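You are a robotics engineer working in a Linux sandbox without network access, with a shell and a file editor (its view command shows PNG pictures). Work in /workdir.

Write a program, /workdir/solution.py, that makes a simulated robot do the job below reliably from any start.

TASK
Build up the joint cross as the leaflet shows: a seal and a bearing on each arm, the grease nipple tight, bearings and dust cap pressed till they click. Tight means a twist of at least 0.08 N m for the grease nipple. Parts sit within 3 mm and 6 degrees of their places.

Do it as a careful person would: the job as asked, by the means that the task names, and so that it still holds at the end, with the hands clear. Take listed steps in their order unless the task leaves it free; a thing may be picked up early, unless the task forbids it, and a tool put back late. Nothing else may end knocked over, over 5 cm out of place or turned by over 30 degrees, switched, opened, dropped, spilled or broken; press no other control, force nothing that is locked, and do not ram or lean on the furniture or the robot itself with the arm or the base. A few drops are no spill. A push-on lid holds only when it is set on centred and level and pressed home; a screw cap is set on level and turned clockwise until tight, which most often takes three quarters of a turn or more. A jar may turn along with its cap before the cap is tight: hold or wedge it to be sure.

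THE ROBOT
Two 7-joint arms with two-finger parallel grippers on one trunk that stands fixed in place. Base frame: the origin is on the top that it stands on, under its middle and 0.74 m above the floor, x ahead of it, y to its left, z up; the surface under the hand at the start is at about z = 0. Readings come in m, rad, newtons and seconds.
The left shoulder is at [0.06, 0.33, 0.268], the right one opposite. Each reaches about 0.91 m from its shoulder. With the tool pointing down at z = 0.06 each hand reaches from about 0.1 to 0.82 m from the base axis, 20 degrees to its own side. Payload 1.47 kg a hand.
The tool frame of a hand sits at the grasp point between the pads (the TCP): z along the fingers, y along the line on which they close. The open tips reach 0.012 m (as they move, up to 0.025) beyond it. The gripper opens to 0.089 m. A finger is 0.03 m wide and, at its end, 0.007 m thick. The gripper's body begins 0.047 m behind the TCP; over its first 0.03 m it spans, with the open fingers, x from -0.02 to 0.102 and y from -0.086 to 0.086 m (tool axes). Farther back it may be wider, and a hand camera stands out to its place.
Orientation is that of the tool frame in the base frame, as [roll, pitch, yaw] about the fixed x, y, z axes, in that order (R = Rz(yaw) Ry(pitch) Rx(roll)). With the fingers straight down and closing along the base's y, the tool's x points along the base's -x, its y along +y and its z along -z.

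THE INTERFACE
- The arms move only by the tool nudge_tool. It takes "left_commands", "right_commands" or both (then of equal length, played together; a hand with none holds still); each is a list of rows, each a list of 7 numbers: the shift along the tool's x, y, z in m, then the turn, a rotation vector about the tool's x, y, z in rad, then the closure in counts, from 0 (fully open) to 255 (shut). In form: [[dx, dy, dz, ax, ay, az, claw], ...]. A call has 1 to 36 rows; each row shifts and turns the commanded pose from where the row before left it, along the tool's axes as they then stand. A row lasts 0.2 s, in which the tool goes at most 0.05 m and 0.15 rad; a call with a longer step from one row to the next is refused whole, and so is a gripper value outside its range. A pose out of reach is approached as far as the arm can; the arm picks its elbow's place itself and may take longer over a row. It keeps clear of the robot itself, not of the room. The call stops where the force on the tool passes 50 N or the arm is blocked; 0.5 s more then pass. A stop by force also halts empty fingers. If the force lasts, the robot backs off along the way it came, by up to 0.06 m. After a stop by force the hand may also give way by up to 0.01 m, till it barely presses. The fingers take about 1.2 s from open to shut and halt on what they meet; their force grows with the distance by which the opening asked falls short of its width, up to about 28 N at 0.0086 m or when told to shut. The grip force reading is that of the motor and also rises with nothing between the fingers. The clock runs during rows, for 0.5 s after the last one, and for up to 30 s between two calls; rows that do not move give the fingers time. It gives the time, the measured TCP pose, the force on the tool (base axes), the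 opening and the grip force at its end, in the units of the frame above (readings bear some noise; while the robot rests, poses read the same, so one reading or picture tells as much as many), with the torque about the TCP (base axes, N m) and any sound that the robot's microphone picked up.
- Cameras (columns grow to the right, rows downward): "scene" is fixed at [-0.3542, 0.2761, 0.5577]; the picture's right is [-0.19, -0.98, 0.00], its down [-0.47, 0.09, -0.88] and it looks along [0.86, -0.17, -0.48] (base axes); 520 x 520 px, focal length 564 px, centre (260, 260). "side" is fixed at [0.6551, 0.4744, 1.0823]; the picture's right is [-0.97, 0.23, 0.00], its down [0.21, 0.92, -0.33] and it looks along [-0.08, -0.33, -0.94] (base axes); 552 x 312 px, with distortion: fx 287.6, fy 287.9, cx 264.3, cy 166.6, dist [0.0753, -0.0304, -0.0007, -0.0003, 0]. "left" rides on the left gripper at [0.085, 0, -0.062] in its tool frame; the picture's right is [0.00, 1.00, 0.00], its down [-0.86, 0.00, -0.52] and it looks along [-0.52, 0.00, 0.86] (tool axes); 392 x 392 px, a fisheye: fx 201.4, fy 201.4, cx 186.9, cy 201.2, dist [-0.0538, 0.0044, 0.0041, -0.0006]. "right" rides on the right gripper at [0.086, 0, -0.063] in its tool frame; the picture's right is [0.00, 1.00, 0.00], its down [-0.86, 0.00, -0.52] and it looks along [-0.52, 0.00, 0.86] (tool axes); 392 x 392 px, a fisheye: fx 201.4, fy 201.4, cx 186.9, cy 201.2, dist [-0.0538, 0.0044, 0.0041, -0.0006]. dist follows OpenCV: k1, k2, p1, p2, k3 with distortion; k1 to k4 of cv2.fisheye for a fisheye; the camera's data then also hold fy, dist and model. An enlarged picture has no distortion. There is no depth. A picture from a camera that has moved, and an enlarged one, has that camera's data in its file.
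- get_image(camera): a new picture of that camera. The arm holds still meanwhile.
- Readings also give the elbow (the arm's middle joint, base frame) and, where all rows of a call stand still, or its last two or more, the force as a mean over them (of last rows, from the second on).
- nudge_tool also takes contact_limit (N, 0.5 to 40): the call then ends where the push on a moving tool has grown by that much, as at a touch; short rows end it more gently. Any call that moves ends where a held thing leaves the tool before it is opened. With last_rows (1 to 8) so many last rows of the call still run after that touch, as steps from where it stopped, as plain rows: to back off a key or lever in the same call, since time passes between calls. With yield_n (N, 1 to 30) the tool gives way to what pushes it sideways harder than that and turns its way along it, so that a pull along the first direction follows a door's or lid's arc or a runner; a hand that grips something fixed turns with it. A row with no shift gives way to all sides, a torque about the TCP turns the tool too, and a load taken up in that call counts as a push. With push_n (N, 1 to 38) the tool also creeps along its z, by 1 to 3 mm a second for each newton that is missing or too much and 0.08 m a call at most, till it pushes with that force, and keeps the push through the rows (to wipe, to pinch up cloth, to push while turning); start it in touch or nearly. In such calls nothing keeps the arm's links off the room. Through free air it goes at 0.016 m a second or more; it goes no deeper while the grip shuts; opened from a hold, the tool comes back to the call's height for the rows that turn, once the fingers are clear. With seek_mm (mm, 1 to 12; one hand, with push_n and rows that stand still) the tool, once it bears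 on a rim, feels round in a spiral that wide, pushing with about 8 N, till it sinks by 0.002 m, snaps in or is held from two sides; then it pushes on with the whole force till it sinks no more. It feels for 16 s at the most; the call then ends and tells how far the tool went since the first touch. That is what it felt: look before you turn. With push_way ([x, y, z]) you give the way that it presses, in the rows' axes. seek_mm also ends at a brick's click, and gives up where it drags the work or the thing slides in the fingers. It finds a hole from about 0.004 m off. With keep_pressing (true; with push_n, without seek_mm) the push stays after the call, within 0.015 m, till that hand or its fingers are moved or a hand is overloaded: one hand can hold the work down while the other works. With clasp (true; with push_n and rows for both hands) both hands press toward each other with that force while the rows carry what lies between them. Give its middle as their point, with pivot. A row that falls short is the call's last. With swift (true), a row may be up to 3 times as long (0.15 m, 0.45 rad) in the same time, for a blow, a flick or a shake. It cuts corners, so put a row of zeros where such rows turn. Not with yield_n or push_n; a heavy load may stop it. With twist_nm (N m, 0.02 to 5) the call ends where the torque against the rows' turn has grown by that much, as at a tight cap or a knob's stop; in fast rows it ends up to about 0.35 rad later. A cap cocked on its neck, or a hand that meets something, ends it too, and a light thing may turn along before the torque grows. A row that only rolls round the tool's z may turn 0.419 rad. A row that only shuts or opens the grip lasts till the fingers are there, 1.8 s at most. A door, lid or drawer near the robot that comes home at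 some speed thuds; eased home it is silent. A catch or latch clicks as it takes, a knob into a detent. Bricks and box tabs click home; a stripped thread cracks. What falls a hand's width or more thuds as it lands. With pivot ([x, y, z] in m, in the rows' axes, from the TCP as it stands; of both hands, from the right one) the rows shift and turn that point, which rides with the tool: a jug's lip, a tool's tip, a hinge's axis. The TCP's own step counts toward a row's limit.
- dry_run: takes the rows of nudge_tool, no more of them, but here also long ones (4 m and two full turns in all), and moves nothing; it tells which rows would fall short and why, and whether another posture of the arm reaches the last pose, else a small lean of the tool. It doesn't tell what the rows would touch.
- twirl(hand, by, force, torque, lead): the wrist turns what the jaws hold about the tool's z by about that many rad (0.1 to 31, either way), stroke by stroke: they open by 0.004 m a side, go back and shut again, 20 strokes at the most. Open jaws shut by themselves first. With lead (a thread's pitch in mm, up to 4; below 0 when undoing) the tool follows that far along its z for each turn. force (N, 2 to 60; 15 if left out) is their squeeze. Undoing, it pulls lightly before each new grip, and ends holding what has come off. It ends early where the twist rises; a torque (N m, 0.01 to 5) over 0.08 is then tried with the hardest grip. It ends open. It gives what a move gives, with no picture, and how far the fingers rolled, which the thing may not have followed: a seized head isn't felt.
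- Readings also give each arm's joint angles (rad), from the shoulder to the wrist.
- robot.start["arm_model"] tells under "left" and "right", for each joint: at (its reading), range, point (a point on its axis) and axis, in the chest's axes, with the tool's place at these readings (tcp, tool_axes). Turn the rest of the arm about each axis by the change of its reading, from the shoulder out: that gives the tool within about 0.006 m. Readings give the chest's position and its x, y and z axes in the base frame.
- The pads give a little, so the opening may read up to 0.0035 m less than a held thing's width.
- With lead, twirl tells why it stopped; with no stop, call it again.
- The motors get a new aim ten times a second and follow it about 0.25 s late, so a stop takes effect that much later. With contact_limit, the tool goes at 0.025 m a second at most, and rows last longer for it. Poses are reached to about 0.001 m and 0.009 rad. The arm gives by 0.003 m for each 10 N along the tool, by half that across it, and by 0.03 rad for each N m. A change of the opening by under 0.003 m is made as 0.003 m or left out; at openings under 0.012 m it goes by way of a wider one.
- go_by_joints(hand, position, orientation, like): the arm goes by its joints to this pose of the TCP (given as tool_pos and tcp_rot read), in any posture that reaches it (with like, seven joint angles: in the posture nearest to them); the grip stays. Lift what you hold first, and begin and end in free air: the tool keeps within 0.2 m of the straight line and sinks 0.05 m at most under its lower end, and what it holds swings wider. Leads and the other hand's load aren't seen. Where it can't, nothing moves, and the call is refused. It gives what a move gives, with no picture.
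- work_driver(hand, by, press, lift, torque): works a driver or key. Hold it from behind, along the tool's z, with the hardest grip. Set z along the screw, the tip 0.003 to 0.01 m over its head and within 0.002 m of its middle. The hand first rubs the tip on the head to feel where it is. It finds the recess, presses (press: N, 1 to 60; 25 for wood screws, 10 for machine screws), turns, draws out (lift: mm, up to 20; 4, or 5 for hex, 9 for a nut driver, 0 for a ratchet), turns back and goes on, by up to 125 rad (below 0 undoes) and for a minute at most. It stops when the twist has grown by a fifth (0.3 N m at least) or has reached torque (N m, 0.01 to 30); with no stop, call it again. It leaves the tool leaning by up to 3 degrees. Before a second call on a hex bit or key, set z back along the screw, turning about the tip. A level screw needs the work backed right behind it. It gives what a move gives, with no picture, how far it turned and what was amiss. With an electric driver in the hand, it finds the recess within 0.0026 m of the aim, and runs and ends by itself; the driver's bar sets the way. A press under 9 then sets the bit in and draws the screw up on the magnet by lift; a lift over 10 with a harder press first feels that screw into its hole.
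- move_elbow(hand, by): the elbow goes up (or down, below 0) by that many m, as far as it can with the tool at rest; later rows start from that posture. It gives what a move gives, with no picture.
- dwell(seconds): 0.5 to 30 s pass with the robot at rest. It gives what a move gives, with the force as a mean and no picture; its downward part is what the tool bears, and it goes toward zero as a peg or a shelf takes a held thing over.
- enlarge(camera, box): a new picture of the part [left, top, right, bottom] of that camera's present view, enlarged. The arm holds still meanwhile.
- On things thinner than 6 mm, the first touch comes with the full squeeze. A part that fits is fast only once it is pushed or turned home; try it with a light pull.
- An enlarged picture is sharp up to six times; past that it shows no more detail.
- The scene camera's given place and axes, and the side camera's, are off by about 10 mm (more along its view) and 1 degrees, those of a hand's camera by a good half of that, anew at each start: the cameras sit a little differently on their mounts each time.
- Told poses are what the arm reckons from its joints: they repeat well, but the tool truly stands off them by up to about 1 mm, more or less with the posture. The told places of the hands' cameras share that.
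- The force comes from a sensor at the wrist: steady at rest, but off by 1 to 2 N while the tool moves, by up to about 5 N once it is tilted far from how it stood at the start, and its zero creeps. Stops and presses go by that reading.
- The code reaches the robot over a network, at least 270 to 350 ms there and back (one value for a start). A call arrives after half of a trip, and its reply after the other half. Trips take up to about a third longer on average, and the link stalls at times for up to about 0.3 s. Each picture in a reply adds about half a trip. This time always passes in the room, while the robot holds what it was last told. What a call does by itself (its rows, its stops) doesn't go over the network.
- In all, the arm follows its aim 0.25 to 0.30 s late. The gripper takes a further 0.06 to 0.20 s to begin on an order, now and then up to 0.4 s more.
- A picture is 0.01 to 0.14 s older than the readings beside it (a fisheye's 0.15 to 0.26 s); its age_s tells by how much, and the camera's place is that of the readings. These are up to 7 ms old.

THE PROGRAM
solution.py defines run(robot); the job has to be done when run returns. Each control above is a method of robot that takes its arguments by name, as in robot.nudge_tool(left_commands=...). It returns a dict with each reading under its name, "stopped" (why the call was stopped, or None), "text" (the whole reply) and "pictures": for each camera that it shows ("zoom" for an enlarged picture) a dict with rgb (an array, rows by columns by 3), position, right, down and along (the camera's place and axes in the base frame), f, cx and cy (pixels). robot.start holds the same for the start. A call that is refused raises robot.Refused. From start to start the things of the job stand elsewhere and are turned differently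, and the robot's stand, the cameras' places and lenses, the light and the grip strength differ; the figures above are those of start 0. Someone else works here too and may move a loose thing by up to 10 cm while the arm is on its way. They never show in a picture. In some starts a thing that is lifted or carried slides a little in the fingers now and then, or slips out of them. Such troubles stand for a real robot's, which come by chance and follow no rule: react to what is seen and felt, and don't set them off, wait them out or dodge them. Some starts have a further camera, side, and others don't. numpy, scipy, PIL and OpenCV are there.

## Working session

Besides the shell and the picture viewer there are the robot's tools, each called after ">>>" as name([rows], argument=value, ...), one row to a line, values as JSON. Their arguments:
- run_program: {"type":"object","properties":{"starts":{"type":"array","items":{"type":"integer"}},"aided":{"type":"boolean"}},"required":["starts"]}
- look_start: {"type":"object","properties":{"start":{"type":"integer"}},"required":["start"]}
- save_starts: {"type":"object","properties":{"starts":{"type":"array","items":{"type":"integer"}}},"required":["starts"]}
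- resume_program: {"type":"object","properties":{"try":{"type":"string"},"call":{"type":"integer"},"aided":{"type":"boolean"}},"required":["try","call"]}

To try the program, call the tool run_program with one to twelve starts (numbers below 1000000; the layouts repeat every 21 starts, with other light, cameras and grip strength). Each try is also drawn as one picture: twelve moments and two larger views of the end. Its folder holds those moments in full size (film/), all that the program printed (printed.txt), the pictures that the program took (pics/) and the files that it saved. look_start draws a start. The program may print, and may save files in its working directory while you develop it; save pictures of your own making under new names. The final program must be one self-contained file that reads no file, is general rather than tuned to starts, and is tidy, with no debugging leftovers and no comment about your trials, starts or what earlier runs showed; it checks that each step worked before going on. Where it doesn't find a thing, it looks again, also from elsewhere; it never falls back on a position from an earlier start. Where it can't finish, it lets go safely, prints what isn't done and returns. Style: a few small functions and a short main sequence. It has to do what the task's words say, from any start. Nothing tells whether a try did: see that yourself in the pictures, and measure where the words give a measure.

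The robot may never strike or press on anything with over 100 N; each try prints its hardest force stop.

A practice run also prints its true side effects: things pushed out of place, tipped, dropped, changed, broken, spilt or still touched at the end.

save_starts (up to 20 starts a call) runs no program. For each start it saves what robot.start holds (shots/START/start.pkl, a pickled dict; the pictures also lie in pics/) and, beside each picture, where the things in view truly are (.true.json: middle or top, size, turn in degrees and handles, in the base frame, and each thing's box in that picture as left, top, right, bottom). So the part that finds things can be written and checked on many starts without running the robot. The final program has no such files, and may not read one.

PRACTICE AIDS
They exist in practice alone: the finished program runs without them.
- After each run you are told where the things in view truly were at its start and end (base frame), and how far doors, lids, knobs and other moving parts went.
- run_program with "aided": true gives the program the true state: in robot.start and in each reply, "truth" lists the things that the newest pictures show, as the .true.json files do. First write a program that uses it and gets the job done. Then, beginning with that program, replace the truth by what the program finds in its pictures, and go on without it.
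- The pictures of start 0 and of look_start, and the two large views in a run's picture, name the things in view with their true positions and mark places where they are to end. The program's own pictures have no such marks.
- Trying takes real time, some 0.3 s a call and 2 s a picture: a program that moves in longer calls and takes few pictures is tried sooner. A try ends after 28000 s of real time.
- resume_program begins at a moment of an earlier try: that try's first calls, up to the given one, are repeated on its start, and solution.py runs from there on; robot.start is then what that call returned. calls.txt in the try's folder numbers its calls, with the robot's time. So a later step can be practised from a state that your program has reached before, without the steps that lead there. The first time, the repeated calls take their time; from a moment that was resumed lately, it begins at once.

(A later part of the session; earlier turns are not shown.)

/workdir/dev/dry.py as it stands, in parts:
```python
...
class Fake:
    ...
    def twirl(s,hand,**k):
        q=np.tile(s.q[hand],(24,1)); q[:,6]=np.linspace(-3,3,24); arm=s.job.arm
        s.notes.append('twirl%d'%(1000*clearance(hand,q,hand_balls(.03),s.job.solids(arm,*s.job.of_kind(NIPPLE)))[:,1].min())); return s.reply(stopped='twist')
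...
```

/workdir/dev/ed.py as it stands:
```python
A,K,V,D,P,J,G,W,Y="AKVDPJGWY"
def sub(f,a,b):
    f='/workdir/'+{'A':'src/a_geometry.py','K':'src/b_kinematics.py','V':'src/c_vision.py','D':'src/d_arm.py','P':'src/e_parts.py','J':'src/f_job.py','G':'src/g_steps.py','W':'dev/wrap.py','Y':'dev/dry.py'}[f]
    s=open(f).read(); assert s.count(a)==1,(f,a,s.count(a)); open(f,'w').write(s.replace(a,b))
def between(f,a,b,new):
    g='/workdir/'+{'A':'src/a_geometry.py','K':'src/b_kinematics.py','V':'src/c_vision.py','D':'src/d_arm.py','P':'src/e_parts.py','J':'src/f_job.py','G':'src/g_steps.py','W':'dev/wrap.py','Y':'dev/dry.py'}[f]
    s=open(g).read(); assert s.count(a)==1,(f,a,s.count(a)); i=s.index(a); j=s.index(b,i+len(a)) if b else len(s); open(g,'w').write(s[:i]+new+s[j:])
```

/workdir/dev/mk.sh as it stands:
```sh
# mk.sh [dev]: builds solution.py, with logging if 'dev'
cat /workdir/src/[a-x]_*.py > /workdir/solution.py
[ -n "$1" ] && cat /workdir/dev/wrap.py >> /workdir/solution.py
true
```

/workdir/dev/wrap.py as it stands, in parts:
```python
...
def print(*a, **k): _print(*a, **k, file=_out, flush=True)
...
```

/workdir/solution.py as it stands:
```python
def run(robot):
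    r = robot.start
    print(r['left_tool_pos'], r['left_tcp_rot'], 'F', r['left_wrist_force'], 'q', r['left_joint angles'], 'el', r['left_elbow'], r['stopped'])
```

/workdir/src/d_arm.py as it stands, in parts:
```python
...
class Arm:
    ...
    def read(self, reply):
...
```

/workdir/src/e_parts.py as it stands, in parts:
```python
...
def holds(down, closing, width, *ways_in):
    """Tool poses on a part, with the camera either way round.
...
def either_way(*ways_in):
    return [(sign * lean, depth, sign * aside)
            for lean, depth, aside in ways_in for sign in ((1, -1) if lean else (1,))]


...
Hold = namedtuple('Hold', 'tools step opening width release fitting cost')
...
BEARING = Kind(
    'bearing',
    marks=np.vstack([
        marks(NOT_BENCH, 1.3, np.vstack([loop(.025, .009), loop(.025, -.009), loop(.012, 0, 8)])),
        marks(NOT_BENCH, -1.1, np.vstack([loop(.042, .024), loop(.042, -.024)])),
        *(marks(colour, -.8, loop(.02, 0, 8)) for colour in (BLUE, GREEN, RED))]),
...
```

```bash
cd /workdir && python - <<'E'
from PIL import Image
import glob
f=sorted(glob.glob('runs/050_start43/film/*'))[-1]; im=Image.open(f); print(im.size)
w,h=im.size
a=im.crop((int(.55*w),int(.35*h),int(.85*w),int(.65*h))).resize((560,560),Image.LANCZOS)
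b=Image.open('runs/050_start43/film.png').crop((760,600,1160,1000)).resize((560,560))
o=Image.new('RGB',(1120,560)); o.paste(a,(0,0)); o.paste(b,(560,0)); o.save('dev/t.png')
E
grep -n -A22 "^BEARING = " src/e_parts.py | tail -14; sed -n 34,48p src/b_kinematics.py
```

```text
(640, 400)
148-    balls=np.c_[np.vstack([loop(.018, 0, 10), [0, 0, 0]]), np.full(11, .016)],
149-    holds=[
150-        # Across the diameter, and by the faces.
151-        Hold(holds(-X, Y, .06, *either_way((0, .007, -.015), (.4, .012, -.008), (.8, .012, 0), (1.15, .014, .003)))
152-             + [T for down in (Z, -Z) for T in holds(down, Y, .06, (.78, .009, -.002), (.4, .009, -.009))],
153-             15, .076, .06, .072, True, 0),
154-        Hold(holds(-X, Z, .027, (0, -.005, -.015), (0, -.015, -.015)), 10, .047, .0267, .045, False, .2)],
155-    joint=Joint([T @ pose(-.07 * Z) for T in TRUNNIONS], 0, .0187, holds(-X, Y, 0, (0, .006, -.0433)), 0, 32))
156-
157-END_TO_END = holds(-X, Z, .0293, (0, .005, -.005), (0, .005, -.025), *either_way(
158-    (.1, .0055, -.005), (.1, .0055, -.015), (.1, .0075, -.025),
159-    *[(lean, .006, .018 * lean - .014) for lean in (0, .25, .4, .55, .7)]))
160-SKEWED = holds(-X, Y, .0225, *either_way(*[(lean, .0068, aside) for lean, aside in (
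161-    (0, -.005), (0, -.015), (0, -.025), (.12, -.017), (.12, -.005), (.25, -.01), (.25, -.004),
def hand_balls(width):
    """The gripper and its camera as balls (x, y, z, radius) in the tool frame."""
    tip, half = tip_reach(width), width / 2
    rows = (.0035, .0035, 5), (.01, .0035, 5), (.019, .006, 3), (.03, .007, 3)
    finger = [(x, half + r, tip - back, r) for back, r, n in rows for x in np.linspace(r - .015, .015 - r, n)]
    finger += [(x, half + y, tip - .0015, .0015) for x in (-.0135, .0135) for y in (.0015, .0055)]
    finger += [(0, half + .014, tip - .043, .018), (0, half + .026, tip - .062, .019),
               (0, .047 + half / 2, -.07, .019), (0, .02, -.07, .029)]
    body = [(0, 0, -.1, .043), (0, 0, -.13, .046), (.086, 0, -.064, .028),
            (.07, 0, -.1, .024), (.05, 0, -.125, .022), (-.045, 0, -.11, .018)]
    return np.vstack([finger, np.multiply(finger, [1, -1, 1, 1]), body])


def link_poses(q):
    """Poses of the right arm's seven links and of its tool, for rows of joint angles."""
```

View /workdir/dev/t.png

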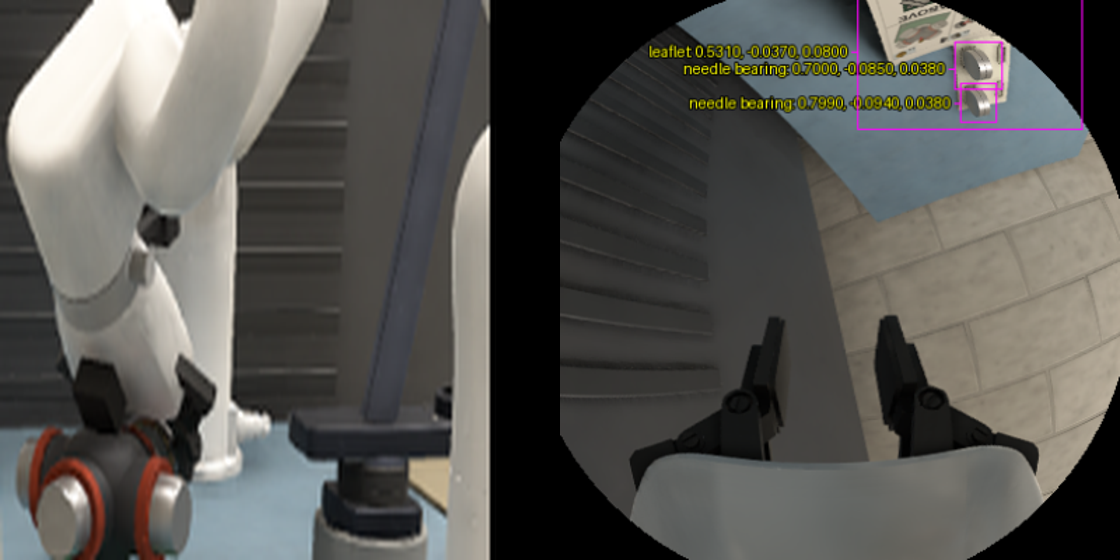

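```bash
cd /workdir && export OMP_NUM_THREADS=1; grep -n "holds\[" src/*.py; python - <<'E'
exec(open('/workdir/dev/ed.py').read())
sub(P, '''        # Across the diameter, and by the faces.
        Hold(holds(-X, Y, .06, *either_way((0, .007, -.015), (.4, .012, -.008), (.8, .012, 0), (1.15, .014, .003)))
             + [T for down in (Z, -Z) for T in holds(down, Y, .06, (.78, .009, -.002), (.4, .009, -.009))],
             15, .076, .06, .072, True, 0),
''', '''        # Across the diameter, the same from the open side, where the cross leaves no room for it, and by the faces.
        Hold(holds(-X, Y, .06, *either_way((0, .007, -.015), (.4, .012, -.008), (.8, .012, 0), (1.15, .014, .003)))
             + holds(Z, Y, .06, (.78, .009, -.002), (.4, .009, -.009)), 15, .076, .06, .072, True, 0),
        Hold(holds(-Z, Y, .06, (.78, .009, -.002), (.4, .009, -.009)), 15, .076, .06, .072, False, 0),
''')
E
(timeout 560 python dev/dry.py 0 2 3 4 5 6 7 8 9 10 11 85 > /tmp/a.txt 2>&1 &  timeout 560 python dev/dry.py 12 13 14 15 16 17 18 19 20 1 22 > /tmp/b.txt 2>&1; wait); cat /tmp/a.txt /tmp/b.txt | uniq -c | sed -E 's/ [LR]s[0-9]\/[0-9]+( OUT[^]]*\])?>[0-9]+//g' | cut -c1-200
```

```text
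      1 0 t26 calls 487 low 0.041 Lb0/0>0 Lb0/15>15 Lb0/15>0 Lb2/40>0 Lb0/0>0 Lg2/5>5 Lg0/5>84 twirl36 Ld0/0>0
      1 2 t16 calls 507 low -0.014 Rg2/0>0 Lb0/0>0 Lb0/0>0 Lb0/14>15 Lb0/30>14 Lg0/5>84 twirl36 Ld0/22>22
      1 3 t40 calls 539 low 0.027 Rg2/0>0 Lb0/0>0 Lb0/0>30 Lb0/0>15 Lb0/45>45 Rg0/5>84 twirl36 Rd0/22>22
      1 4 t16 calls 500 low 0.037 Rg2/22>22 Lb0/0>0 Lb0/0>0 Lb0/15>15 Lb0/27>22 Rg0/5>84 twirl36 Rd0/22>22
      1 5 t20 calls 487 low 0.043 Lb0/0>0 Lb0/0>0 Lb0/15>0 Lb2/30>0 Lb0/0>0 Lg0/5>84 twirl36 Ld0/0>0
      1 6 t15 calls 458 low 0.043 Rb0/0>0 Rb0/0>0 Rb0/0>0 Rb0/15>15 Rg0/5>84 twirl36 Rd0/0>0
      1 7 t16 calls 495 low 0.030 Rg2/5>5 Rb0/0>0 Rb0/0>0 Rb0/0>0 Rb0/30>29 Rg0/5>84 twirl36 Rd0/0>0
      1 8 t19 calls 524 low 0.033 Rg2/0>0 Lb0/0>0 Lb0/0>14 Lb0/15>14 Rb0/0>14 Rg0/5>84 twirl36 Rd0/22>22
      1 9 t19 calls 498 low 0.043 Lg2/0>0 Lb0/0>0 Lb0/0>0 Lb0/30>0 Lb2/69>0 Lb0/0>0 Lg0/5>84 twirl36 Ld0/22>22
      1 10 t20 calls 514 low 0.030 Rg1/0>0 Lb0/0>0 Lb0/0>15 Lb0/27>27 Rb0/30>15 Rg0/5>84 twirl36 Rd0/52>52
      1 11 t17 calls 482 low 0.029 Rg1/0>0 Rb0/45>45 Rb0/15>0 Rb0/0>0 Rb0/15>14 Rg0/5>84 twirl36 Rd0/34>34
      1 85 t27 calls 663 low -0.025 Rg2/5>5 Rb0/30>0 Rb0/0>15 Rb0/0>30 Rb0/27>49 Lg4/65>24 twirl14 Ld0/22>22
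      1 12 t19 calls 495 low 0.021 Rb0/27>22 Rb0/0>14 Rb0/0>30 Rb0/0>29 Rg0/5>84 twirl36 Rd0/0>0
      1 13 t17 calls 543 low 0.030 Rg1/22>22 Rb0/27>27 Lb0/0>0 Lb0/15>15 Rb0/0>15 Rg0/5>84 twirl36 Rd0/22>22
      1 14 t25 calls 491 low 0.040 Rb0/22>22 Rb0/0>14 Rb0/0>30 Rb0/0>29 Rg0/5>84 twirl36 Rd0/22>22
      1 15 t19 calls 459 low 0.043 Lb0/0>0 Lb0/15>0 Lb0/14>0 Lb2/40>0 Lb0/0>0 Lg0/5>84 twirl36 Ld0/22>22
      1 16 t28 calls 498 low 0.039 Rb0/0>0 Rb0/0>15 Rb0/0>15 Rb0/0>45 Rg2/22>22 Rg0/5>84 twirl36 Rd0/0>0
      1 17 t21 calls 473 low 0.043 Lb0/0>0 Lb0/0>0 Lb0/15>0 Lb2/40>0 Lb0/0>0 Lg0/5>84 twirl36 Ld0/22>22
      1 18 t23 calls 500 low 0.043 Lb0/0>0 Lb0/14>0 Lb0/15>0 Lb2/30>0 Lb0/0>0 Lg2/22>22 Lg0/5>84 twirl36 Ld0/0>0
      1 19 t21 calls 490 low 0.043 Rb0/22>22 Rb0/0>15 Rb0/0>30 Rb0/0>30 Rg0/5>84 twirl36 Rd0/34>34
      1 20 t18 calls 506 low 0.040 Lb0/0>0 Lb0/22>22 Lb0/15>0 Lb0/0>0 Lg3/22>22 Lg0/5>84 twirl36 Ld0/22>22
      1 1 t25 calls 675 low -0.012 Rg2/31>31 Rb0/30>0 Lb0/15>0 Lb0/27>27 Rb0/30>29 Rg4/65>24 twirl14 Rd0/0>0
      1 22 t29 calls 670 low -0.024 Rg3/31>31 Rb0/30>0 Rb0/0>0 Rb0/27>27 Rb0/27>49 Rg4/65>24 twirl10 Rd0/0>0
```

```bash
cd /workdir && sh dev/mk.sh dev
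```

```text
(no output)
```

>>> run_program(starts=[148,169,190,125,146,129,116])

```text
start 148: the program ran to its end; ended at 1462 s after 820 calls; force stops 0; side effects: none; picture: runs/053_start148/film.png
truly, at the start (base frame, m): red seal middle [0.555, 0.19, 0.037], turned 174.0 degrees; red seal middle [0.456, 0.201, 0.037], turned 174.0 degrees; red seal middle [0.806, -0.019, 0.037], turned 175.0 degrees; red seal middle [0.706, -0.01, 0.037], turned 175.0 degrees; needle bearing middle [0.547, 0.116, 0.038], turned 174.0 degrees; needle bearing middle [0.448, 0.127, 0.038], turned 174.0 degrees; needle bearing middle [0.799, -0.094, 0.038], turned 175.0 degrees; needle bearing middle [0.7, -0.085, 0.038], turned 175.0 degrees; grease nipple middle [0.18, 0.023, 0.009], turned 39.0 degrees; yellow dust cap middle [0.047, 0.11, 0.034], turned -67.0 degrees; leaflet middle [0.531, -0.037, 0.08], turned -86.0 degrees; bearing cradle middle [0.501, 0.156, 0.008], turned 174.0 degrees
truly, at the end (base frame, m): red seal middle [0.306, 0.009, 0.077], turned -135.0 degrees; red seal middle [0.234, 0.009, 0.078], turned 135.0 degrees; red seal middle [0.306, 0.081, 0.077], turned -45.0 degrees; red seal middle [0.234, 0.081, 0.077], turned 45.0 degrees; needle bearing middle [0.22, -0.005, 0.078], turned 135.0 degrees; needle bearing middle [0.22, 0.095, 0.078], turned -135.0 degrees; needle bearing middle [0.32, 0.095, 0.078], turned -45.0 degrees; needle bearing middle [0.32, -0.005, 0.078], turned -135.0 degrees; grease nipple middle [0.27, 0.045, 0.119], turned -136.0 degrees; yellow dust cap middle [0.27, 0.045, 0.131], turned -21.0 degrees

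start 169: the program ran to its end; ended at 1542 s after 880 calls; force stops 0; side effects: none; picture: runs/053_start169/film.png
truly, at the start (base frame, m): red seal middle [0.555, 0.19, 0.037], turned 174.0 degrees; red seal middle [0.456, 0.201, 0.037], turned 174.0 degrees; red seal middle [0.806, -0.019, 0.037], turned 175.0 degrees; red seal middle [0.706, -0.01, 0.037], turned 175.0 degrees; needle bearing middle [0.547, 0.116, 0.038], turned 174.0 degrees; needle bearing middle [0.448, 0.127, 0.038], turned 174.0 degrees; needle bearing middle [0.799, -0.093, 0.038], turned 175.0 degrees; needle bearing middle [0.7, -0.084, 0.038], turned 175.0 degrees; grease nipple middle [0.18, 0.023, 0.009], turned 39.0 degrees; yellow dust cap middle [0.047, 0.11, 0.034], turned -67.0 degrees; leaflet middle [0.531, -0.037, 0.08], turned -86.0 degrees; bearing cradle middle [0.501, 0.156, 0.008], turned 174.0 degrees; nipple holder middle [0.069, 0.119, 0.017], turned -157.0 degrees
truly, at the end (base frame, m): red seal middle [0.306, 0.009, 0.077], turned -135.0 degrees; red seal middle [0.234, 0.009, 0.077], turned 135.0 degrees; red seal middle [0.306, 0.081, 0.077], turned -45.0 degrees; red seal middle [0.234, 0.081, 0.078], turned 45.0 degrees; needle bearing middle [0.22, -0.005, 0.078], turned 135.0 degrees; needle bearing middle [0.22, 0.095, 0.078], turned 45.0 degrees; needle bearing middle [0.32, 0.095, 0.078], turned -45.0 degrees; needle bearing middle [0.32, -0.005, 0.078], turned -135.0 degrees; grease nipple middle [0.27, 0.045, 0.119], turned -67.0 degrees; yellow dust cap middle [0.27, 0.045, 0.131], turned -27.0 degrees

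start 190: the program ran to its end; ended at 2031 s after 1159 calls; force stops 0; side effects: none; picture: runs/053_start190/film.png
truly, at the start (base frame, m): red seal middle [0.555, 0.19, 0.037], turned 174.0 degrees; red seal middle [0.456, 0.201, 0.037], turned 174.0 degrees; red seal middle [0.806, -0.019, 0.037], turned 175.0 degrees; red seal middle [0.706, -0.01, 0.037], turned 175.0 degrees; needle bearing middle [0.547, 0.116, 0.038], turned 174.0 degrees; needle bearing middle [0.448, 0.127, 0.038], turned 174.0 degrees; needle bearing middle [0.799, -0.094, 0.038], turned 175.0 degrees; needle bearing middle [0.7, -0.085, 0.038], turned 175.0 degrees; grease nipple middle [0.18, 0.023, 0.009], turned 39.0 degrees; yellow dust cap middle [0.047, 0.11, 0.034], turned -67.0 degrees; leaflet middle [0.531, -0.037, 0.08], turned -86.0 degrees; bearing cradle middle [0.501, 0.156, 0.008], turned 174.0 degrees
truly, at the end (base frame, m): red seal middle [0.306, 0.009, 0.077], turned -135.0 degrees; red seal middle [0.234, 0.009, 0.078], turned 135.0 degrees; red seal middle [0.306, 0.081, 0.077], turned -45.0 degrees; red seal middle [0.234, 0.081, 0.077], turned 45.0 degrees; needle bearing middle [0.22, -0.005, 0.078], turned 135.0 degrees; needle bearing middle [0.22, 0.095, 0.078], turned 45.0 degrees; needle bearing middle [0.32, 0.095, 0.078], turned -45.0 degrees; needle bearing middle [0.32, -0.005, 0.078], turned -135.0 degrees; grease nipple middle [0.082, 0.259, 0.009], turned -98.0 degrees; yellow dust cap middle [0.047, 0.11, 0.034], turned -67.0 degrees

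start 125: the program ran to its end; ended at 1113 s after 613 calls; force stops 0; side effects: none; picture: runs/053_start125/film.png
truly, at the start (base frame, m): red seal middle [0.166, 0.202, 0.037], turned -94.0 degrees; red seal middle [0.16, 0.102, 0.037], turned -94.0 degrees; red seal middle [0.251, 0.46, 0.037], turned -89.0 degrees; red seal middle [0.254, 0.36, 0.037], turned -89.0 degrees; needle bearing middle [0.241, 0.197, 0.038], turned -94.0 degrees; needle bearing middle [0.235, 0.097, 0.038], turned -94.0 degrees; needle bearing middle [0.326, 0.462, 0.038], turned -89.0 degrees; needle bearing middle [0.329, 0.362, 0.038], turned -89.0 degrees; grease nipple middle [0.111, -0.232, 0.009], turned -120.0 degrees; yellow dust cap middle [0.246, -0.274, 0.034], turned -7.0 degrees; leaflet middle [0.523, 0.187, 0.133], turned -82.0 degrees; bearing cradle middle [0.203, 0.149, 0.008], turned -94.0 degrees; bearing cradle middle [0.293, 0.411, 0.008], turned -89.0 degrees
truly, at the end (base frame, m): red seal middle [0.241, -0.044, 0.077], turned -45.0 degrees; red seal middle [0.241, -0.116, 0.078], turned -135.0 degrees; red seal middle [0.169, -0.116, 0.077], turned 135.0 degrees; red seal middle [0.169, -0.044, 0.077], turned 45.0 degrees; needle bearing middle [0.255, -0.13, 0.078], turned -135.0 degrees; needle bearing middle [0.255, -0.03, 0.078], turned -45.0 degrees; needle bearing middle [0.155, -0.03, 0.078], turned 45.0 degrees; needle bearing middle [0.155, -0.13, 0.078], turned 135.0 degrees; grease nipple middle [0.205, -0.08, 0.119], turned -141.0 degrees; yellow dust cap middle [0.205, -0.08, 0.131], turned -30.0 degrees; gripper finger middle [0.168, -0.905, 0.015], turned 8.0 degrees; gripper finger middle [0.176, -0.84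, 0.015], turned 16.0 degrees; gripper finger middle [0.16, -0.97, 0.015], turned 0.0 degrees

start 146: the program ran to its end; ended at 1120 s after 603 calls; force stops 0; side effects: none; picture: runs/053_start146/film.png
truly, at the start (base frame, m): red seal middle [0.166, 0.202, 0.037], turned -94.0 degrees; red seal middle [0.16, 0.102, 0.037], turned -94.0 degrees; red seal middle [0.251, 0.46, 0.037], turned -89.0 degrees; red seal middle [0.254, 0.36, 0.037], turned -89.0 degrees; needle bearing middle [0.241, 0.197, 0.038], turned -94.0 degrees; needle bearing middle [0.235, 0.097, 0.038], turned -94.0 degrees; needle bearing middle [0.326, 0.462, 0.038], turned -89.0 degrees; needle bearing middle [0.329, 0.362, 0.038], turned -89.0 degrees; grease nipple middle [0.111, -0.232, 0.009], turned -120.0 degrees; yellow dust cap middle [0.246, -0.274, 0.034], turned -7.0 degrees; leaflet middle [0.523, 0.187, 0.133], turned -82.0 degrees; bearing cradle middle [0.203, 0.149, 0.008], turned -94.0 degrees; bearing cradle middle [0.293, 0.411, 0.008], turned -89.0 degrees; nipple holder middle [0.249, -0.25, 0.017], turned -97.0 degrees
truly, at the end (base frame, m): red seal middle [0.241, -0.044, 0.077], turned -45.0 degrees; red seal middle [0.241, -0.116, 0.078], turned -135.0 degrees; red seal middle [0.169, -0.116, 0.077], turned 135.0 degrees; red seal middle [0.169, -0.044, 0.077], turned 45.0 degrees; needle bearing middle [0.255, -0.13, 0.078], turned -135.0 degrees; needle bearing middle [0.255, -0.03, 0.078], turned -45.0 degrees; needle bearing middle [0.155, -0.03, 0.078], turned 45.0 degrees; needle bearing middle [0.155, -0.13, 0.078], turned 135.0 degrees; grease nipple middle [0.205, -0.08, 0.119], turned -144.0 degrees; yellow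 dust cap middle [0.205, -0.08, 0.131], turned -31.0 degrees; gripper finger middle [0.168, -0.905, 0.015], turned 8.0 degrees; gripper finger middle [0.176, -0.84, 0.015], turned 16.0 degrees; gripper finger middle [0.16, -0.97, 0.015], turned 0.0 degrees

start 129: the program ran to its end; ended at 1150 s after 639 calls; force stops 0; side effects: none; picture: runs/053_start129/film.png
truly, at the start (base frame, m): red seal middle [0.318, 0.331, 0.037], turned -129.0 degrees; red seal middle [0.255, 0.253, 0.037], turned -129.0 degrees; red seal middle [0.493, 0.485, 0.037], turned -136.0 degrees; red seal middle [0.421, 0.415, 0.037], turned -136.0 degrees; needle bearing middle [0.376, 0.283, 0.038], turned -129.0 degrees; needle bearing middle [0.313, 0.206, 0.038], turned -129.0 degrees; needle bearing middle [0.545, 0.432, 0.038], turned -136.0 degrees; needle bearing middle [0.474, 0.362, 0.038], turned -136.0 degrees; grease nipple middle [0.055, 0.104, 0.009], turned 133.0 degrees; yellow dust cap middle [0.02, -0.128, 0.034], turned -57.0 degrees; bearing cradle middle [0.485, 0.422, 0.008], turned -136.0 degrees; leaflet middle [0.554, 0.057, 0.133], turned -127.0 degrees; bearing cradle middle [0.317, 0.267, 0.008], turned -129.0 degrees
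truly, at the end (base frame, m): red seal middle [0.159, 0.132, 0.077], turned 0.0 degrees; red seal middle [0.21, 0.082, 0.078], turned -90.0 degrees; red seal middle [0.108, 0.081, 0.078], turned 90.0 degrees; red seal middle [0.159, 0.03, 0.077], turned -180.0 degrees; needle bearing middle [0.159, 0.011, 0.078], turned -180.0 degrees; needle bearing middle [0.229, 0.081, 0.078], turned -90.0 degrees; needle bearing middle [0.089, 0.081, 0.078], turned 90.0 degrees; needle bearing middle [0.159, 0.151, 0.078], turned 0.0 degrees; grease nipple middle [0.159, 0.081, 0.119], turned 157.0 degrees; yellow dust cap middle [0.159, 0.081, 0.131], turned -130.0 degrees

start 116: the program ran to its end; ended at 1400 s after 757 calls; force stops 0; side effects: none; picture: runs/053_start116/film.png
truly, at the start (base frame, m): red seal middle [0.424, -0.035, 0.037], turned -28.0 degrees; red seal middle [0.513, -0.081, 0.037], turned -28.0 degrees; red seal middle [0.171, -0.158, 0.037], turned 11.0 degrees; red seal middle [0.269, -0.139, 0.037], turned 11.0 degrees; needle bearing middle [0.459, 0.032, 0.038], turned -28.0 degrees; needle bearing middle [0.547, -0.015, 0.038], turned -28.0 degrees; needle bearing middle [0.157, -0.084, 0.038], turned 11.0 degrees; needle bearing middle [0.255, -0.065, 0.038], turned 11.0 degrees; grease nipple middle [0.559, -0.162, 0.009], turned 84.0 degrees; yellow dust cap middle [0.891, -0.239, 0.034], turned 104.0 degrees; bearing cradle middle [0.487, -0.023, 0.008], turned -28.0 degrees; bearing cradle middle [0.212, -0.109, 0.008], turned 11.0 degrees; leaflet middle [0.573, 0.312, 0.133], turned 4.0 degrees
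truly, at the end (base frame, m): red seal middle [0.716, -0.131, 0.077], turned -135.0 degrees; red seal middle [0.644, -0.131, 0.077], turned 135.0 degrees; red seal middle [0.644, -0.059, 0.077], turned 45.0 degrees; red seal middle [0.716, -0.059, 0.077], turned 135.0 degrees; needle bearing middle [0.63, -0.045, 0.078], turned 45.0 degrees; needle bearing middle [0.73, -0.045, 0.078], turned -45.0 degrees; needle bearing middle [0.73, -0.144, 0.078], turned -135.0 degrees; needle bearing middle [0.63, -0.144, 0.078], turned 135.0 degrees; grease nipple middle [0.68, -0.095, 0.119], turned -179.0 degrees; yellow dust cap middle [0.68, -0.095, 0.131], turned 44.0 degrees; bearing cradle middle [0.212, -0.109, 0.008], turned 11.0 degrees
```

```bash
cd /workdir && for s in 190 148; do echo == $s; grep -E "^\[|^[a-zA-Z]|call .*(50|passed|blocked|left the)|feel short" runs/053_start$s/log.txt | grep -v -E "mount ====|put_on w|push_home|screw_tight|seal hold|set_down w 0.008" | grep -v "changed by as much" | grep -v -E "call [0-9]+ nudge_tool   p" | sed -E 's/ aside 0.00//; s/ x -?0\.[0-9]+$//' | cut -c1-135 | awk '{printf "%s ; ", $0} END{print ""}' | sed -E 's/ t[0-9]+\]/]/g; s/take //g'; done; grep -E "seen_on bearing" runs/053_start148/log.txt | cut -c1-90
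```

```text
== 190
[25] clear_away ==== ; [42] right grease nipple hold 3 tilt 40 ; [47] set_down w 0.0223 ;    call 51 go_by_joints stopped (right hand): the held thing left the {'stopped (right hand)': 'the held thing left the tool; the comma ; the right arm was stopped on its way ; [51] recover !!!! ; [53] clear_away ==== ; the grease nipple is nowhere to be seen ; [115] recover !!!! ; [117] clear_away ==== ; the grease nipple is nowhere to be seen ; [180] recover !!!! ; [542] drag cradle at [0.5008 0.1499 0.    ] by [-0.0246  0.0918  0.    ] ; [566] left bearing hold 0 tilt 45 ; the bearing did not get to its place ; [587] recover !!!! ; [589] set_down w 0.0597 ; the bearing is not in the fingers as it should be ; [597] set_down w 0.0597 ; the bearing is not in the fingers as it should be ; [602] set_down w 0.0597 ; [640] left bearing hold 0 tilt 44 ; [688] left bearing hold 0 tilt 0 ; [733] left bearing hold 0 tilt 15 ; [776] left bearing hold 0 tilt 37 ; [874] drag grease nipple at [0.083  0.2594 0.0085] by [ 0.0424 -0.0424  0.    ] ; the fingers met something on their way to the grease nipple ; [885] recover !!!! ; the grease nipple is nowhere to be seen ; [964] recover !!!! ; the grease nipple is nowhere to be seen ; [1060] recover !!!! ; the grease nipple is nowhere to be seen ; [1128] recover !!!! ; Stopped: the grease nipple could not be fitted ; [1130] drag cradle at [0.4856 0.2497 0.    ] by [ 0.0137 -0.0899  0.    ] ; Not done: 1 x grease nipple ; Not done: 1 x dust cap ; END calls 1159 t 2031.0 cpu 157 ; 
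== 148
[25] clear_away ==== ; [64] left grease nipple hold 3 tilt 40 ; [69] set_down w 0.0224 ; [423] drag cradle at [0.4991 0.1498 0.    ] by [-0.0246  0.0918  0.    ] ; [450] left bearing hold 0 tilt 45 ; the bearing did not get to its place ; [472] recover !!!! ; [474] set_down w 0.0604 ; the bearing is not in the fingers as it should be ; [482] set_down w 0.0604 ; the bearing is not in the fingers as it should be ; [487] set_down w 0.0604 ; [534] left bearing hold 0 tilt 44 ; [583] left bearing hold 0 tilt 0 ; [628] left bearing hold 0 tilt 14 ; [672] left bearing hold 0 tilt 37 ; [727] left grease nipple hold 4 tilt 65 ;    feel short 3.3 felt [-1.4  1.6  5.8] ; [775] left dust cap hold 0 tilt 41 ;    feel short 3.1 felt [-3.4  1.7 12.8] ; [796] drag cradle at [0.4865 0.2455 0.    ] by [ 0.0113 -0.0861  0.    ] ; END calls 820 t 1461.6 cpu 86 ; 
   #48 seen_on bearing found 0.72 at [0.2201 0.0945 0.0786] moved [ 0.6 -0.1  0.1] turn [-
   #54 seen_on bearing found 0.76 at [ 0.2199 -0.0043  0.0781] moved [ 0.1 -0.6 -0.2] turn
   #60 seen_on bearing found 0.76 at [ 0.3192 -0.0051  0.0778] moved [-0.2 -0.9 -0.6] turn
   #66 seen_on bearing found 0.71 at [0.3189 0.0948 0.0781] moved [ 0.1 -0.   0.2] turn [0
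```

```bash
cd /workdir && export OMP_NUM_THREADS=1; python - <<'E'
exec(open('/workdir/dev/ed.py').read())
between(P, "        # Across the diameter, the same from", "        Hold(holds(-X, Z, .027", '''        # Across the diameter, the same leaning far over the open side, where the cross is, and by the faces.
        Hold(holds(-X, Y, .06, (0, .007, -.015), *either_way((.4, .012, -.008)), (.8, .012, 0), (1.15, .014, .003))
             + [T for down in (Z, -Z) for T in holds(down, Y, .06, (.78, .009, -.002), (.4, .009, -.009))],
             15, .076, .06, .072, True, 0),
        Hold(holds(-X, Y, .06, (-.8, .012, 0), (-1.15, .014, -.003)), 15, .076, .06, .072, False, 0),
''')
E
sed -n 149,157p src/e_parts.py; python - <<'E'
exec(open('/workdir/dev/lib.py').read())
for h in BEARING.holds[:2]: print([round(T[2,2],2) for T in h.tools[::2]])
E
grep -n -A46 "    def seek" src/f_job.py | cut -d- -f2-; python dev/ov.py 053_start148 $(python - <<'E'
print(48)
E
) >/dev/null 2>&1
```

```text
    holds=[
        # Across the diameter, the same leaning far over the open side, where the cross is, and by the faces.
        Hold(holds(-X, Y, .06, (0, .007, -.015), *either_way((.4, .012, -.008)), (.8, .012, 0), (1.15, .014, .003))
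             + [T for down in (Z, -Z) for T in holds(down, Y, .06, (.78, .009, -.002), (.4, .009, -.009))],
             15, .076, .06, .072, True, 0),
        Hold(holds(-X, Y, .06, (-.8, .012, 0), (-1.15, .014, -.003)), 15, .076, .06, .072, False, 0),
        Hold(holds(-X, Z, .027, (0, -.005, -.015), (0, -.015, -.015)), 10, .047, .0267, .045, False, .2)],
    joint=Joint([T @ pose(-.07 * Z) for T in TRUNNIONS], 0, .0187, holds(-X, Y, 0, (0, .006, -.0433)), 0, 32))

[np.float64(0.0), np.float64(0.39), np.float64(-0.39), np.float64(0.72), np.float64(0.91), np.float64(0.71), np.float64(0.92), np.float64(-0.71), np.float64(-0.92)]
[np.float64(-0.72), np.float64(-0.91)]
228:    def seek(self, thing):
        """Looks for a thing all over the bench, from one place after another, till a close look bears it out."""
        step = .03 if thing.kind is CRADLE or thing.kind is CROSS else .008
        near = self.cross.pose[:3, 3] if thing.last is None else thing.last
        places, spots, before, decoys = self.places(step), self.places(.26, .16), [], np.zeros((0, 4))
        for k, spot in enumerate([near, near, near, *spots[np.argsort(norm(spots - near, axis=1))]]):
            if k == 3 and thing.kind is NIPPLE:
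                thing.pose, thing.stand = self.cross.pose @ pose(TOP_Z * Z) @ NIPPLE.rests[0], self.cross
                if self.inspect(thing, TOP_Z):
                    return
            try:
                self.watch(self.arm, spot, .42, shun=before[-2:])
            except Trouble:
                continue
            before.append(self.arm.pose)
            view = self.look(self.arm.side)
            shown = places[np.isfinite(view.project(places)[1]) & (norm(places - spot, axis=1) < .8)]
            if thing.last is not None and k < 2:
                self.follow_stands(near, [view], (LEAFLET, CRADLE, HOLDER), .3)
                shown = shown[norm(shown - spot, axis=1) < .2]
            for _ in range(2):
                place, score = self.spot(thing, [view.without(decoys)], shown, step)
                if score < .6:
                    break
                thing.pose = place
                if not thing.kind.holds or self.inspect(thing):
                    return
                decoys = np.vstack([decoys, np.r_[place[:3, 3], bulk(thing.kind)]])
        thing.last = near
        raise Trouble(f'the {thing.kind.name} is nowhere to be seen')

    def follow_stands(self, place, views, kinds=(CRADLE, HOLDER), within=.14):
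        for stand in sum(map(self.of_kind, kinds), []):
            if norm(stand.pose[:3, 3] - place) < within:
                self.track(stand, views)

    def two_views(self, arm, part, rests):
        """Wide and close pictures from two sides that show a part, and the place where the lines of sight meet."""
        place, tried, wides, close, lines = part.pose[:3, 3], [], [], [], []
        self.engage(arm)
        while len(close) < 2 and len(tried) - len(close) < 3:
            self.watch(arm, place, .2, shun=tried or [arm.pose], past=self.clutter(part))
            tried.append(arm.pose)
            wide = self.look(arm.side)
            self.follow_stands(place, [wide])
            seen, score = self.spot(part, [wide], disc(place, .04, .008), .008, rests)
            if score > .45:
```

View /workdir/dev/t.png

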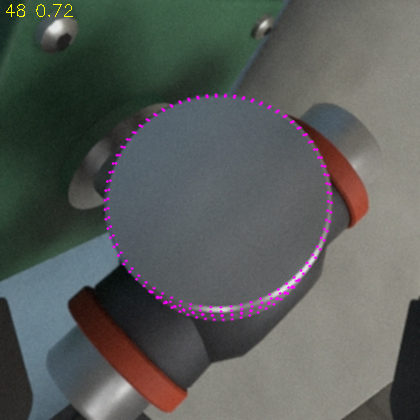

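```bash
cd /workdir && grep -E "spot grease|#.*grease|^\[.*(recover|drag gr)|call 88" runs/053_start190/log.txt | awk '/spot grease/{ if ($0 ~ /\[ ?0\.0[6-9][0-9]* +0\.2/) printf "HIT%s ", $4; else n++; next} {printf "(%d other) \n%s\n", n, substr($0,1,150); n=0}' | grep -v "^(0 other) $" | head -40; grep -n -A14 "    def places" src/f_job.py | cut -d- -f2-; grep -n -A18 "    def spot" src/f_job.py | cut -d- -f2-
```

```text
(3 other) 
   #1 inspect grease nipple found 0.86 at [0.1793 0.0234 0.0084] moved [-0.4 -3.6 -0.1] turn [0.001 0.004 2.92 ] 
(1 other) 
   #2 sight grease nipple found 0.89 at [0.1796 0.0238 0.0085] moved [0.3 0.3 0. ] turn [ 0.  0. -0.] 
[51 t104] recover !!!!
HIT0.80 HIT0.74 HIT0.88 (1 other) 
   #9 inspect grease nipple found 0.82 at [0.0835 0.2595 0.0085] moved [-2.6 -3.4 -0. ] turn [ 0.    -0.01   3.141] 
(15 other) 
[115 t224] recover !!!!
HIT0.75 HIT0.84 HIT0.79 (0 other) 
   #16 inspect grease nipple found 0.66 at [0.0836 0.2592 0.0083] moved [ 0.9  2.5 -0.2] turn [-0.029 -0.005 -3.082] 
(16 other) 
[180 t356] recover !!!!
[587 t1021] recover !!!!
HIT0.33 HIT0.46 HIT0.62 HIT1.01 HIT0.88 (4 other) 
   #88 inspect grease nipple found 0.79 at [0.0832 0.2597 0.0082] moved [ 1.6 -2.8 -0.3] turn [ 0.003 -0.     2.89 ] 
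HIT0.94 HIT0.94 (0 other) 
   #91 inspect grease nipple found 0.70 at [0.083  0.2594 0.0081] moved [-0.2 -0.3 -0.4] turn [-0.027 -0.002  0.002] 
[874 t1480] drag grease nipple at [0.083  0.2594 0.0085] by [ 0.0424 -0.0424  0.    ]
   call 885 nudge_tool  {'right hand out of reach, approached as far as the arm can': "row 5 (row 5: the arm would meet the robot's body; short by 0.0
[885 t1507] recover !!!!
   call 887 nudge_tool   p [0.1594 0.2424 0.1182] F [-0.1, -0.7, 0.6] w 0.0
HIT0.74 HIT0.67 (0 other) 
   #94 inspect grease nipple found 0.79 at [0.0837 0.2597 0.008 ] moved [ 0.6  0.3 -0.5] turn [-0.001 -0.003  0.002] 
HIT0.66 HIT0.72 HIT0.88 (0 other) 
   #101 inspect grease nipple found 0.79 at [0.0836 0.2591 0.0082] moved [-3.6  4.1 -0.3] turn [-0.003  0.005  0.197] 
HIT0.25 (15 other) 
[964 t1650] recover !!!!
HIT0.74 HIT0.81 HIT0.68 (0 other) 
   #110 inspect grease nipple found 0.79 at [0.0835 0.259  0.0087] moved [-2.9  3.3  0.2] turn [ 0.007 -0.002 -3.006] 
HIT0.74 HIT0.71 (0 other) 
   #113 inspect grease nipple found 0.69 at [0.0835 0.2589 0.0087] moved [ 0.  -0.1  0.2] turn [0.002 0.003 0.009] 
HIT0.81 HIT0.88 HIT0.79 (0 other) 
   #118 inspect grease nipple found 0.81 at [0.0834 0.259  0.0084] moved [-1.3 -0.6 -0.1] turn [-0.006  0.006 -2.55 ] 
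(16 other) 
[1060 t1840] recover !!!!
HIT0.77 HIT0.74 HIT0.87 (0 other) 
   #125 inspect grease nipple found 0.81 at [0.0837 0.2592 0.0081] moved [-1.8 -0.2 -0.4] turn [ 0.001  0.    -0.968] 
HIT0.25 (15 other) 
[1128 t1968] recover !!!!
59:    def places(self, step, margin=.02):
        return carry(self.bench, grid(*(np.arange(margin - half, half - margin, step) for half in (.7, .42)), 0))

    def view(self, picture, arm=None):
        view = View(picture, arm)
        view.hide(np.vstack([each.balls() for each in self.arms] + [TRUNK_BALLS]))
        return view

    def look(self, camera):
        arm = next((arm for arm in self.arms if arm.side == camera), None)
        return self.view(self.robot.get_image(camera=camera)['pictures'][camera], arm)

    def singling_out(self, thing, views):
        """The views with the other known things covered."""
        cover = [moved(each.pose, each.kind.balls) for each in self.things
77:    def spot(self, thing, views, places, step, rests=None):
        """Where the colours of a thing show best: pose and likeness."""
        kind, views = thing.kind, self.singling_out(thing, views)
        twins = self.clutter(thing, *(each for each in self.things if each.kind is not kind))
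        places = places[distance(twins, places) > .02]
        return likeliest(search(views, kind.marks, places, step, 23, rest) for rest in rests or kind.rests)

    def track(self, thing, views):
        """Follows a thing, with all that rides on it, as far as it may have been moved. Tells whether it shows."""
        old, kind = thing.pose, thing.kind
        new, score = self.spot(thing, views, disc(old[:3, 3], .125, .012 if len(kind.marks) > 60 else .007), .01,
                               [shifted(old, old[:3, 3] * [-1, -1, 0])])
        if score < .45:
            return False
        if score < likeness(self.singling_out(thing, views), kind.marks, old) + .2:
            new = old
        alike = headings(new, 360 if kind is HOLDER else 10 if kind.holds and abs(old[2, 2]) > .5 else 180)
        new = min(alike, key=lambda T: gap_between(T, old))
        if kind is CRADLE or kind is HOLDER:
```

```bash
cd /workdir && grep -n -A62 "    def two_views" src/f_job.py | cut -d- -f2- | sed -n 12,62p; grep -n -B2 -A6 "FLANGE\|flange" src/f_job.py src/b_kinematics.py | cut -c1-150 | head -30
```

```text
                place, ray = seen[:3, 3], unit((seen - wide.camera())[:3, 3])
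                close.append(arm.close_up(place, bulk(part.kind) + .025))
                wides.append(wide)
                lines.append((1.01 * np.eye(3) - np.outer(ray, ray)) @ np.c_[np.eye(3), place])
        if lines:
            place = np.linalg.solve(sum(lines)[:, :3], sum(lines)[:, 3])
        return wides, close, place

    def inspect(self, part, level=0):
        """Goes to see how a loose part lies, at about this level. Tells whether it is there; else it is lost."""
        kind, place, close, found = part.kind, part.pose, [], 0
        rests = [shifted(rest, level * Z) for rest in kind.rests]
        for arm in (self.arm, self.other(self.arm)):
            try:
                wide, close, middle = self.two_views(arm, part, rests)
                break
            except Trouble as trouble:
                print(trouble)
        if close:
            leaning = [rest @ pose(turn=lean * Y) for rest in rests if abs(rest[2, 2]) < .5
                       for lean in (.7, -.7, 1.57, -1.57)]
            lies = [T for lie in rests + leaning
                    for T in headings(shifted(lie, middle * [1, 1, 0]), 15 if abs(lie[2, 2]) < .9 else 360)]
            span = np.linspace(-.018, .018, 13)
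            guesses = [place] + scan(kind.model, lies, close, grid(span, span, np.linspace(-.003, .03, 12)))[:10]
            place, found = best_fit(kind.model, guesses, close, [.003, .003, .003, .15, .15, .2], self.clutter(part))
        balls = moved(place, kind.balls)
        borne = -.012 < (np.minimum(distance(self.clutter(part), balls[:, :3]), balls[:, 2]) - balls[:, 3]).min() < .004
        if found < .45 or not borne or max(likeness([view], kind.marks, place) for view in wide) < .4:
            part.lose(part.pose)
            return False
        if any(turned_over(kind, place, view) for view in close):
            place = place @ pose(turn=np.pi * X)
        for rest in kind.rests:
            slant, height = np.abs(place - rest)[2, 2:]
            if height < .003 and slant < (.08 if abs(rest[2, 2]) < .5 else .003):
                place = pose((place - rest)[:3, 3] * [1, 1, 0], np.arctan2(place[1, 2], place[0, 2]) * Z) @ rest
        part.pose, part.stand = place, None
        return True

    def sight(self, arm, part):
        """Measures where a loose part now is, from where the hand is. It counts as lost if it doesn't show."""
        wide, old, kind = [self.look(arm.side)], part.pose, part.kind
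        self.follow_stands(old[:3, 3], wide)
        if not part.stand:
            self.track(part, wide)
        view, guesses = arm.close_up(part.pose[:3, 3], bulk(kind) + .022), [part.pose]
        if not part.stand:
            lies = headings(part.pose, 360 if abs(old[2, 2]) > .5 else 10)
            guesses += [old] + scan(kind.model, lies, [view], disc(0, .016, .002))[:4]
        slack = [.003, .003, 0, 0, 0, .04 if part.stand else .2]
```

```bash
cd /workdir && grep -n -i -E "SHOULDER \* |BASES|bases|\.06[0-9]*, \.0|FEET" src/f_job.py src/b_kinematics.py src/e_parts.py | cut -c1-170 | head; grep -n -A10 "    def clutter" src/f_job.py | cut -d- -f2-
```

```text
src/b_kinematics.py:15:    [(0, 0, .07, .057), (0, -.11, .068, .057), (0, -.11, 0, .057), (0, -.19, 0, .057)],
src/b_kinematics.py:17:    [(0, 0, .066, .054), (.08, -.074, .065, .054), (.078, -.08, 0, .054), (.0775, -.18, 0, .054)],
src/b_kinematics.py:18:    [(0, 0, -.17, .048), (0, .042, -.12, .04), (0, .068, -.065, .037), (0, .058, 0, .043)],
src/b_kinematics.py:22:        solid(pose([.06, .33, 0]), .064, .011), solid(pose([.06, -.33, 0]), .064, .011)]
src/b_kinematics.py:40:    finger += [(0, half + .014, tip - .043, .018), (0, half + .026, tip - .062, .019),
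src/b_kinematics.py:42:    body = [(0, 0, -.1, .043), (0, 0, -.13, .046), (.086, 0, -.064, .028),
src/b_kinematics.py:50:    T, spin, out = pose(SHOULDER * [1, 1, 0]), np.tile(np.eye(4), (len(angles), 1, 1)), []
src/e_parts.py:91:        marks(GREEN, 1, border(.066, .066, .0095, .015)), marks(GREEN, -.7, border(.088, .088, .005, .02)),
src/e_parts.py:110:    solids=[solid(np.eye(4), .095, .065, .008),
src/e_parts.py:116:        marks(BLUE, 1, border(.038, .014, .026, .012)), marks(BLUE, -.3, border(.06, .035, .013, .02)),
47:    def clutter(self, *but):
        return [item for thing in self.things if thing.pose is not None and thing not in but
                for item in placed(thing.pose, thing.kind.solids)]

    def solids(self, arm, *but, parked=False):
        """All that an arm has to keep off."""
        other = self.other(arm)
        balls = other.balls(other.parking if parked else None)
        balls[COLUMN:, 3] += .015
        limbs = [solid(pose(ball[:3]), ball[3] + .002) for ball in balls if ball[3] > .03]
        return MAST + placed(self.bench, WALLS) + self.clutter(*but) + limbs
```

```bash
cd /workdir && export OMP_NUM_THREADS=1; (timeout 560 python dev/dry.py 0 2 3 4 5 6 7 8 9 10 11 85 > /tmp/a.txt 2>&1 &  timeout 560 python dev/dry.py 12 13 14 15 16 17 18 19 20 1 22 > /tmp/b.txt 2>&1; wait); cat /tmp/a.txt /tmp/b.txt | grep -c "twirl.*d0"; cat /tmp/a.txt /tmp/b.txt | grep -E "b1/|b0/4|b0/[0-9]+>4|^[a-zA-Z]" | sed -E 's/ [LR]s[0-9]\/[0-9]+( OUT[^]]*\])?>[0-9]+//g' | cut -c1-200; sh dev/mk.sh dev
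```

```text
23
85 t32 calls 663 low -0.025 Rg2/5>5 Rb0/30>0 Rb0/0>15 Rb0/0>30 Rb0/27>49 Lg4/65>24 twirl14 Ld0/22>22
16 t36 calls 498 low 0.039 Rb0/0>0 Rb0/0>15 Rb0/0>15 Rb0/0>45 Rg2/22>22 Rg0/5>84 twirl36 Rd0/0>0
22 t32 calls 670 low -0.024 Rg3/31>31 Rb0/30>0 Rb0/0>0 Rb0/27>27 Rb0/27>49 Rg4/65>24 twirl10 Rd0/0>0
```

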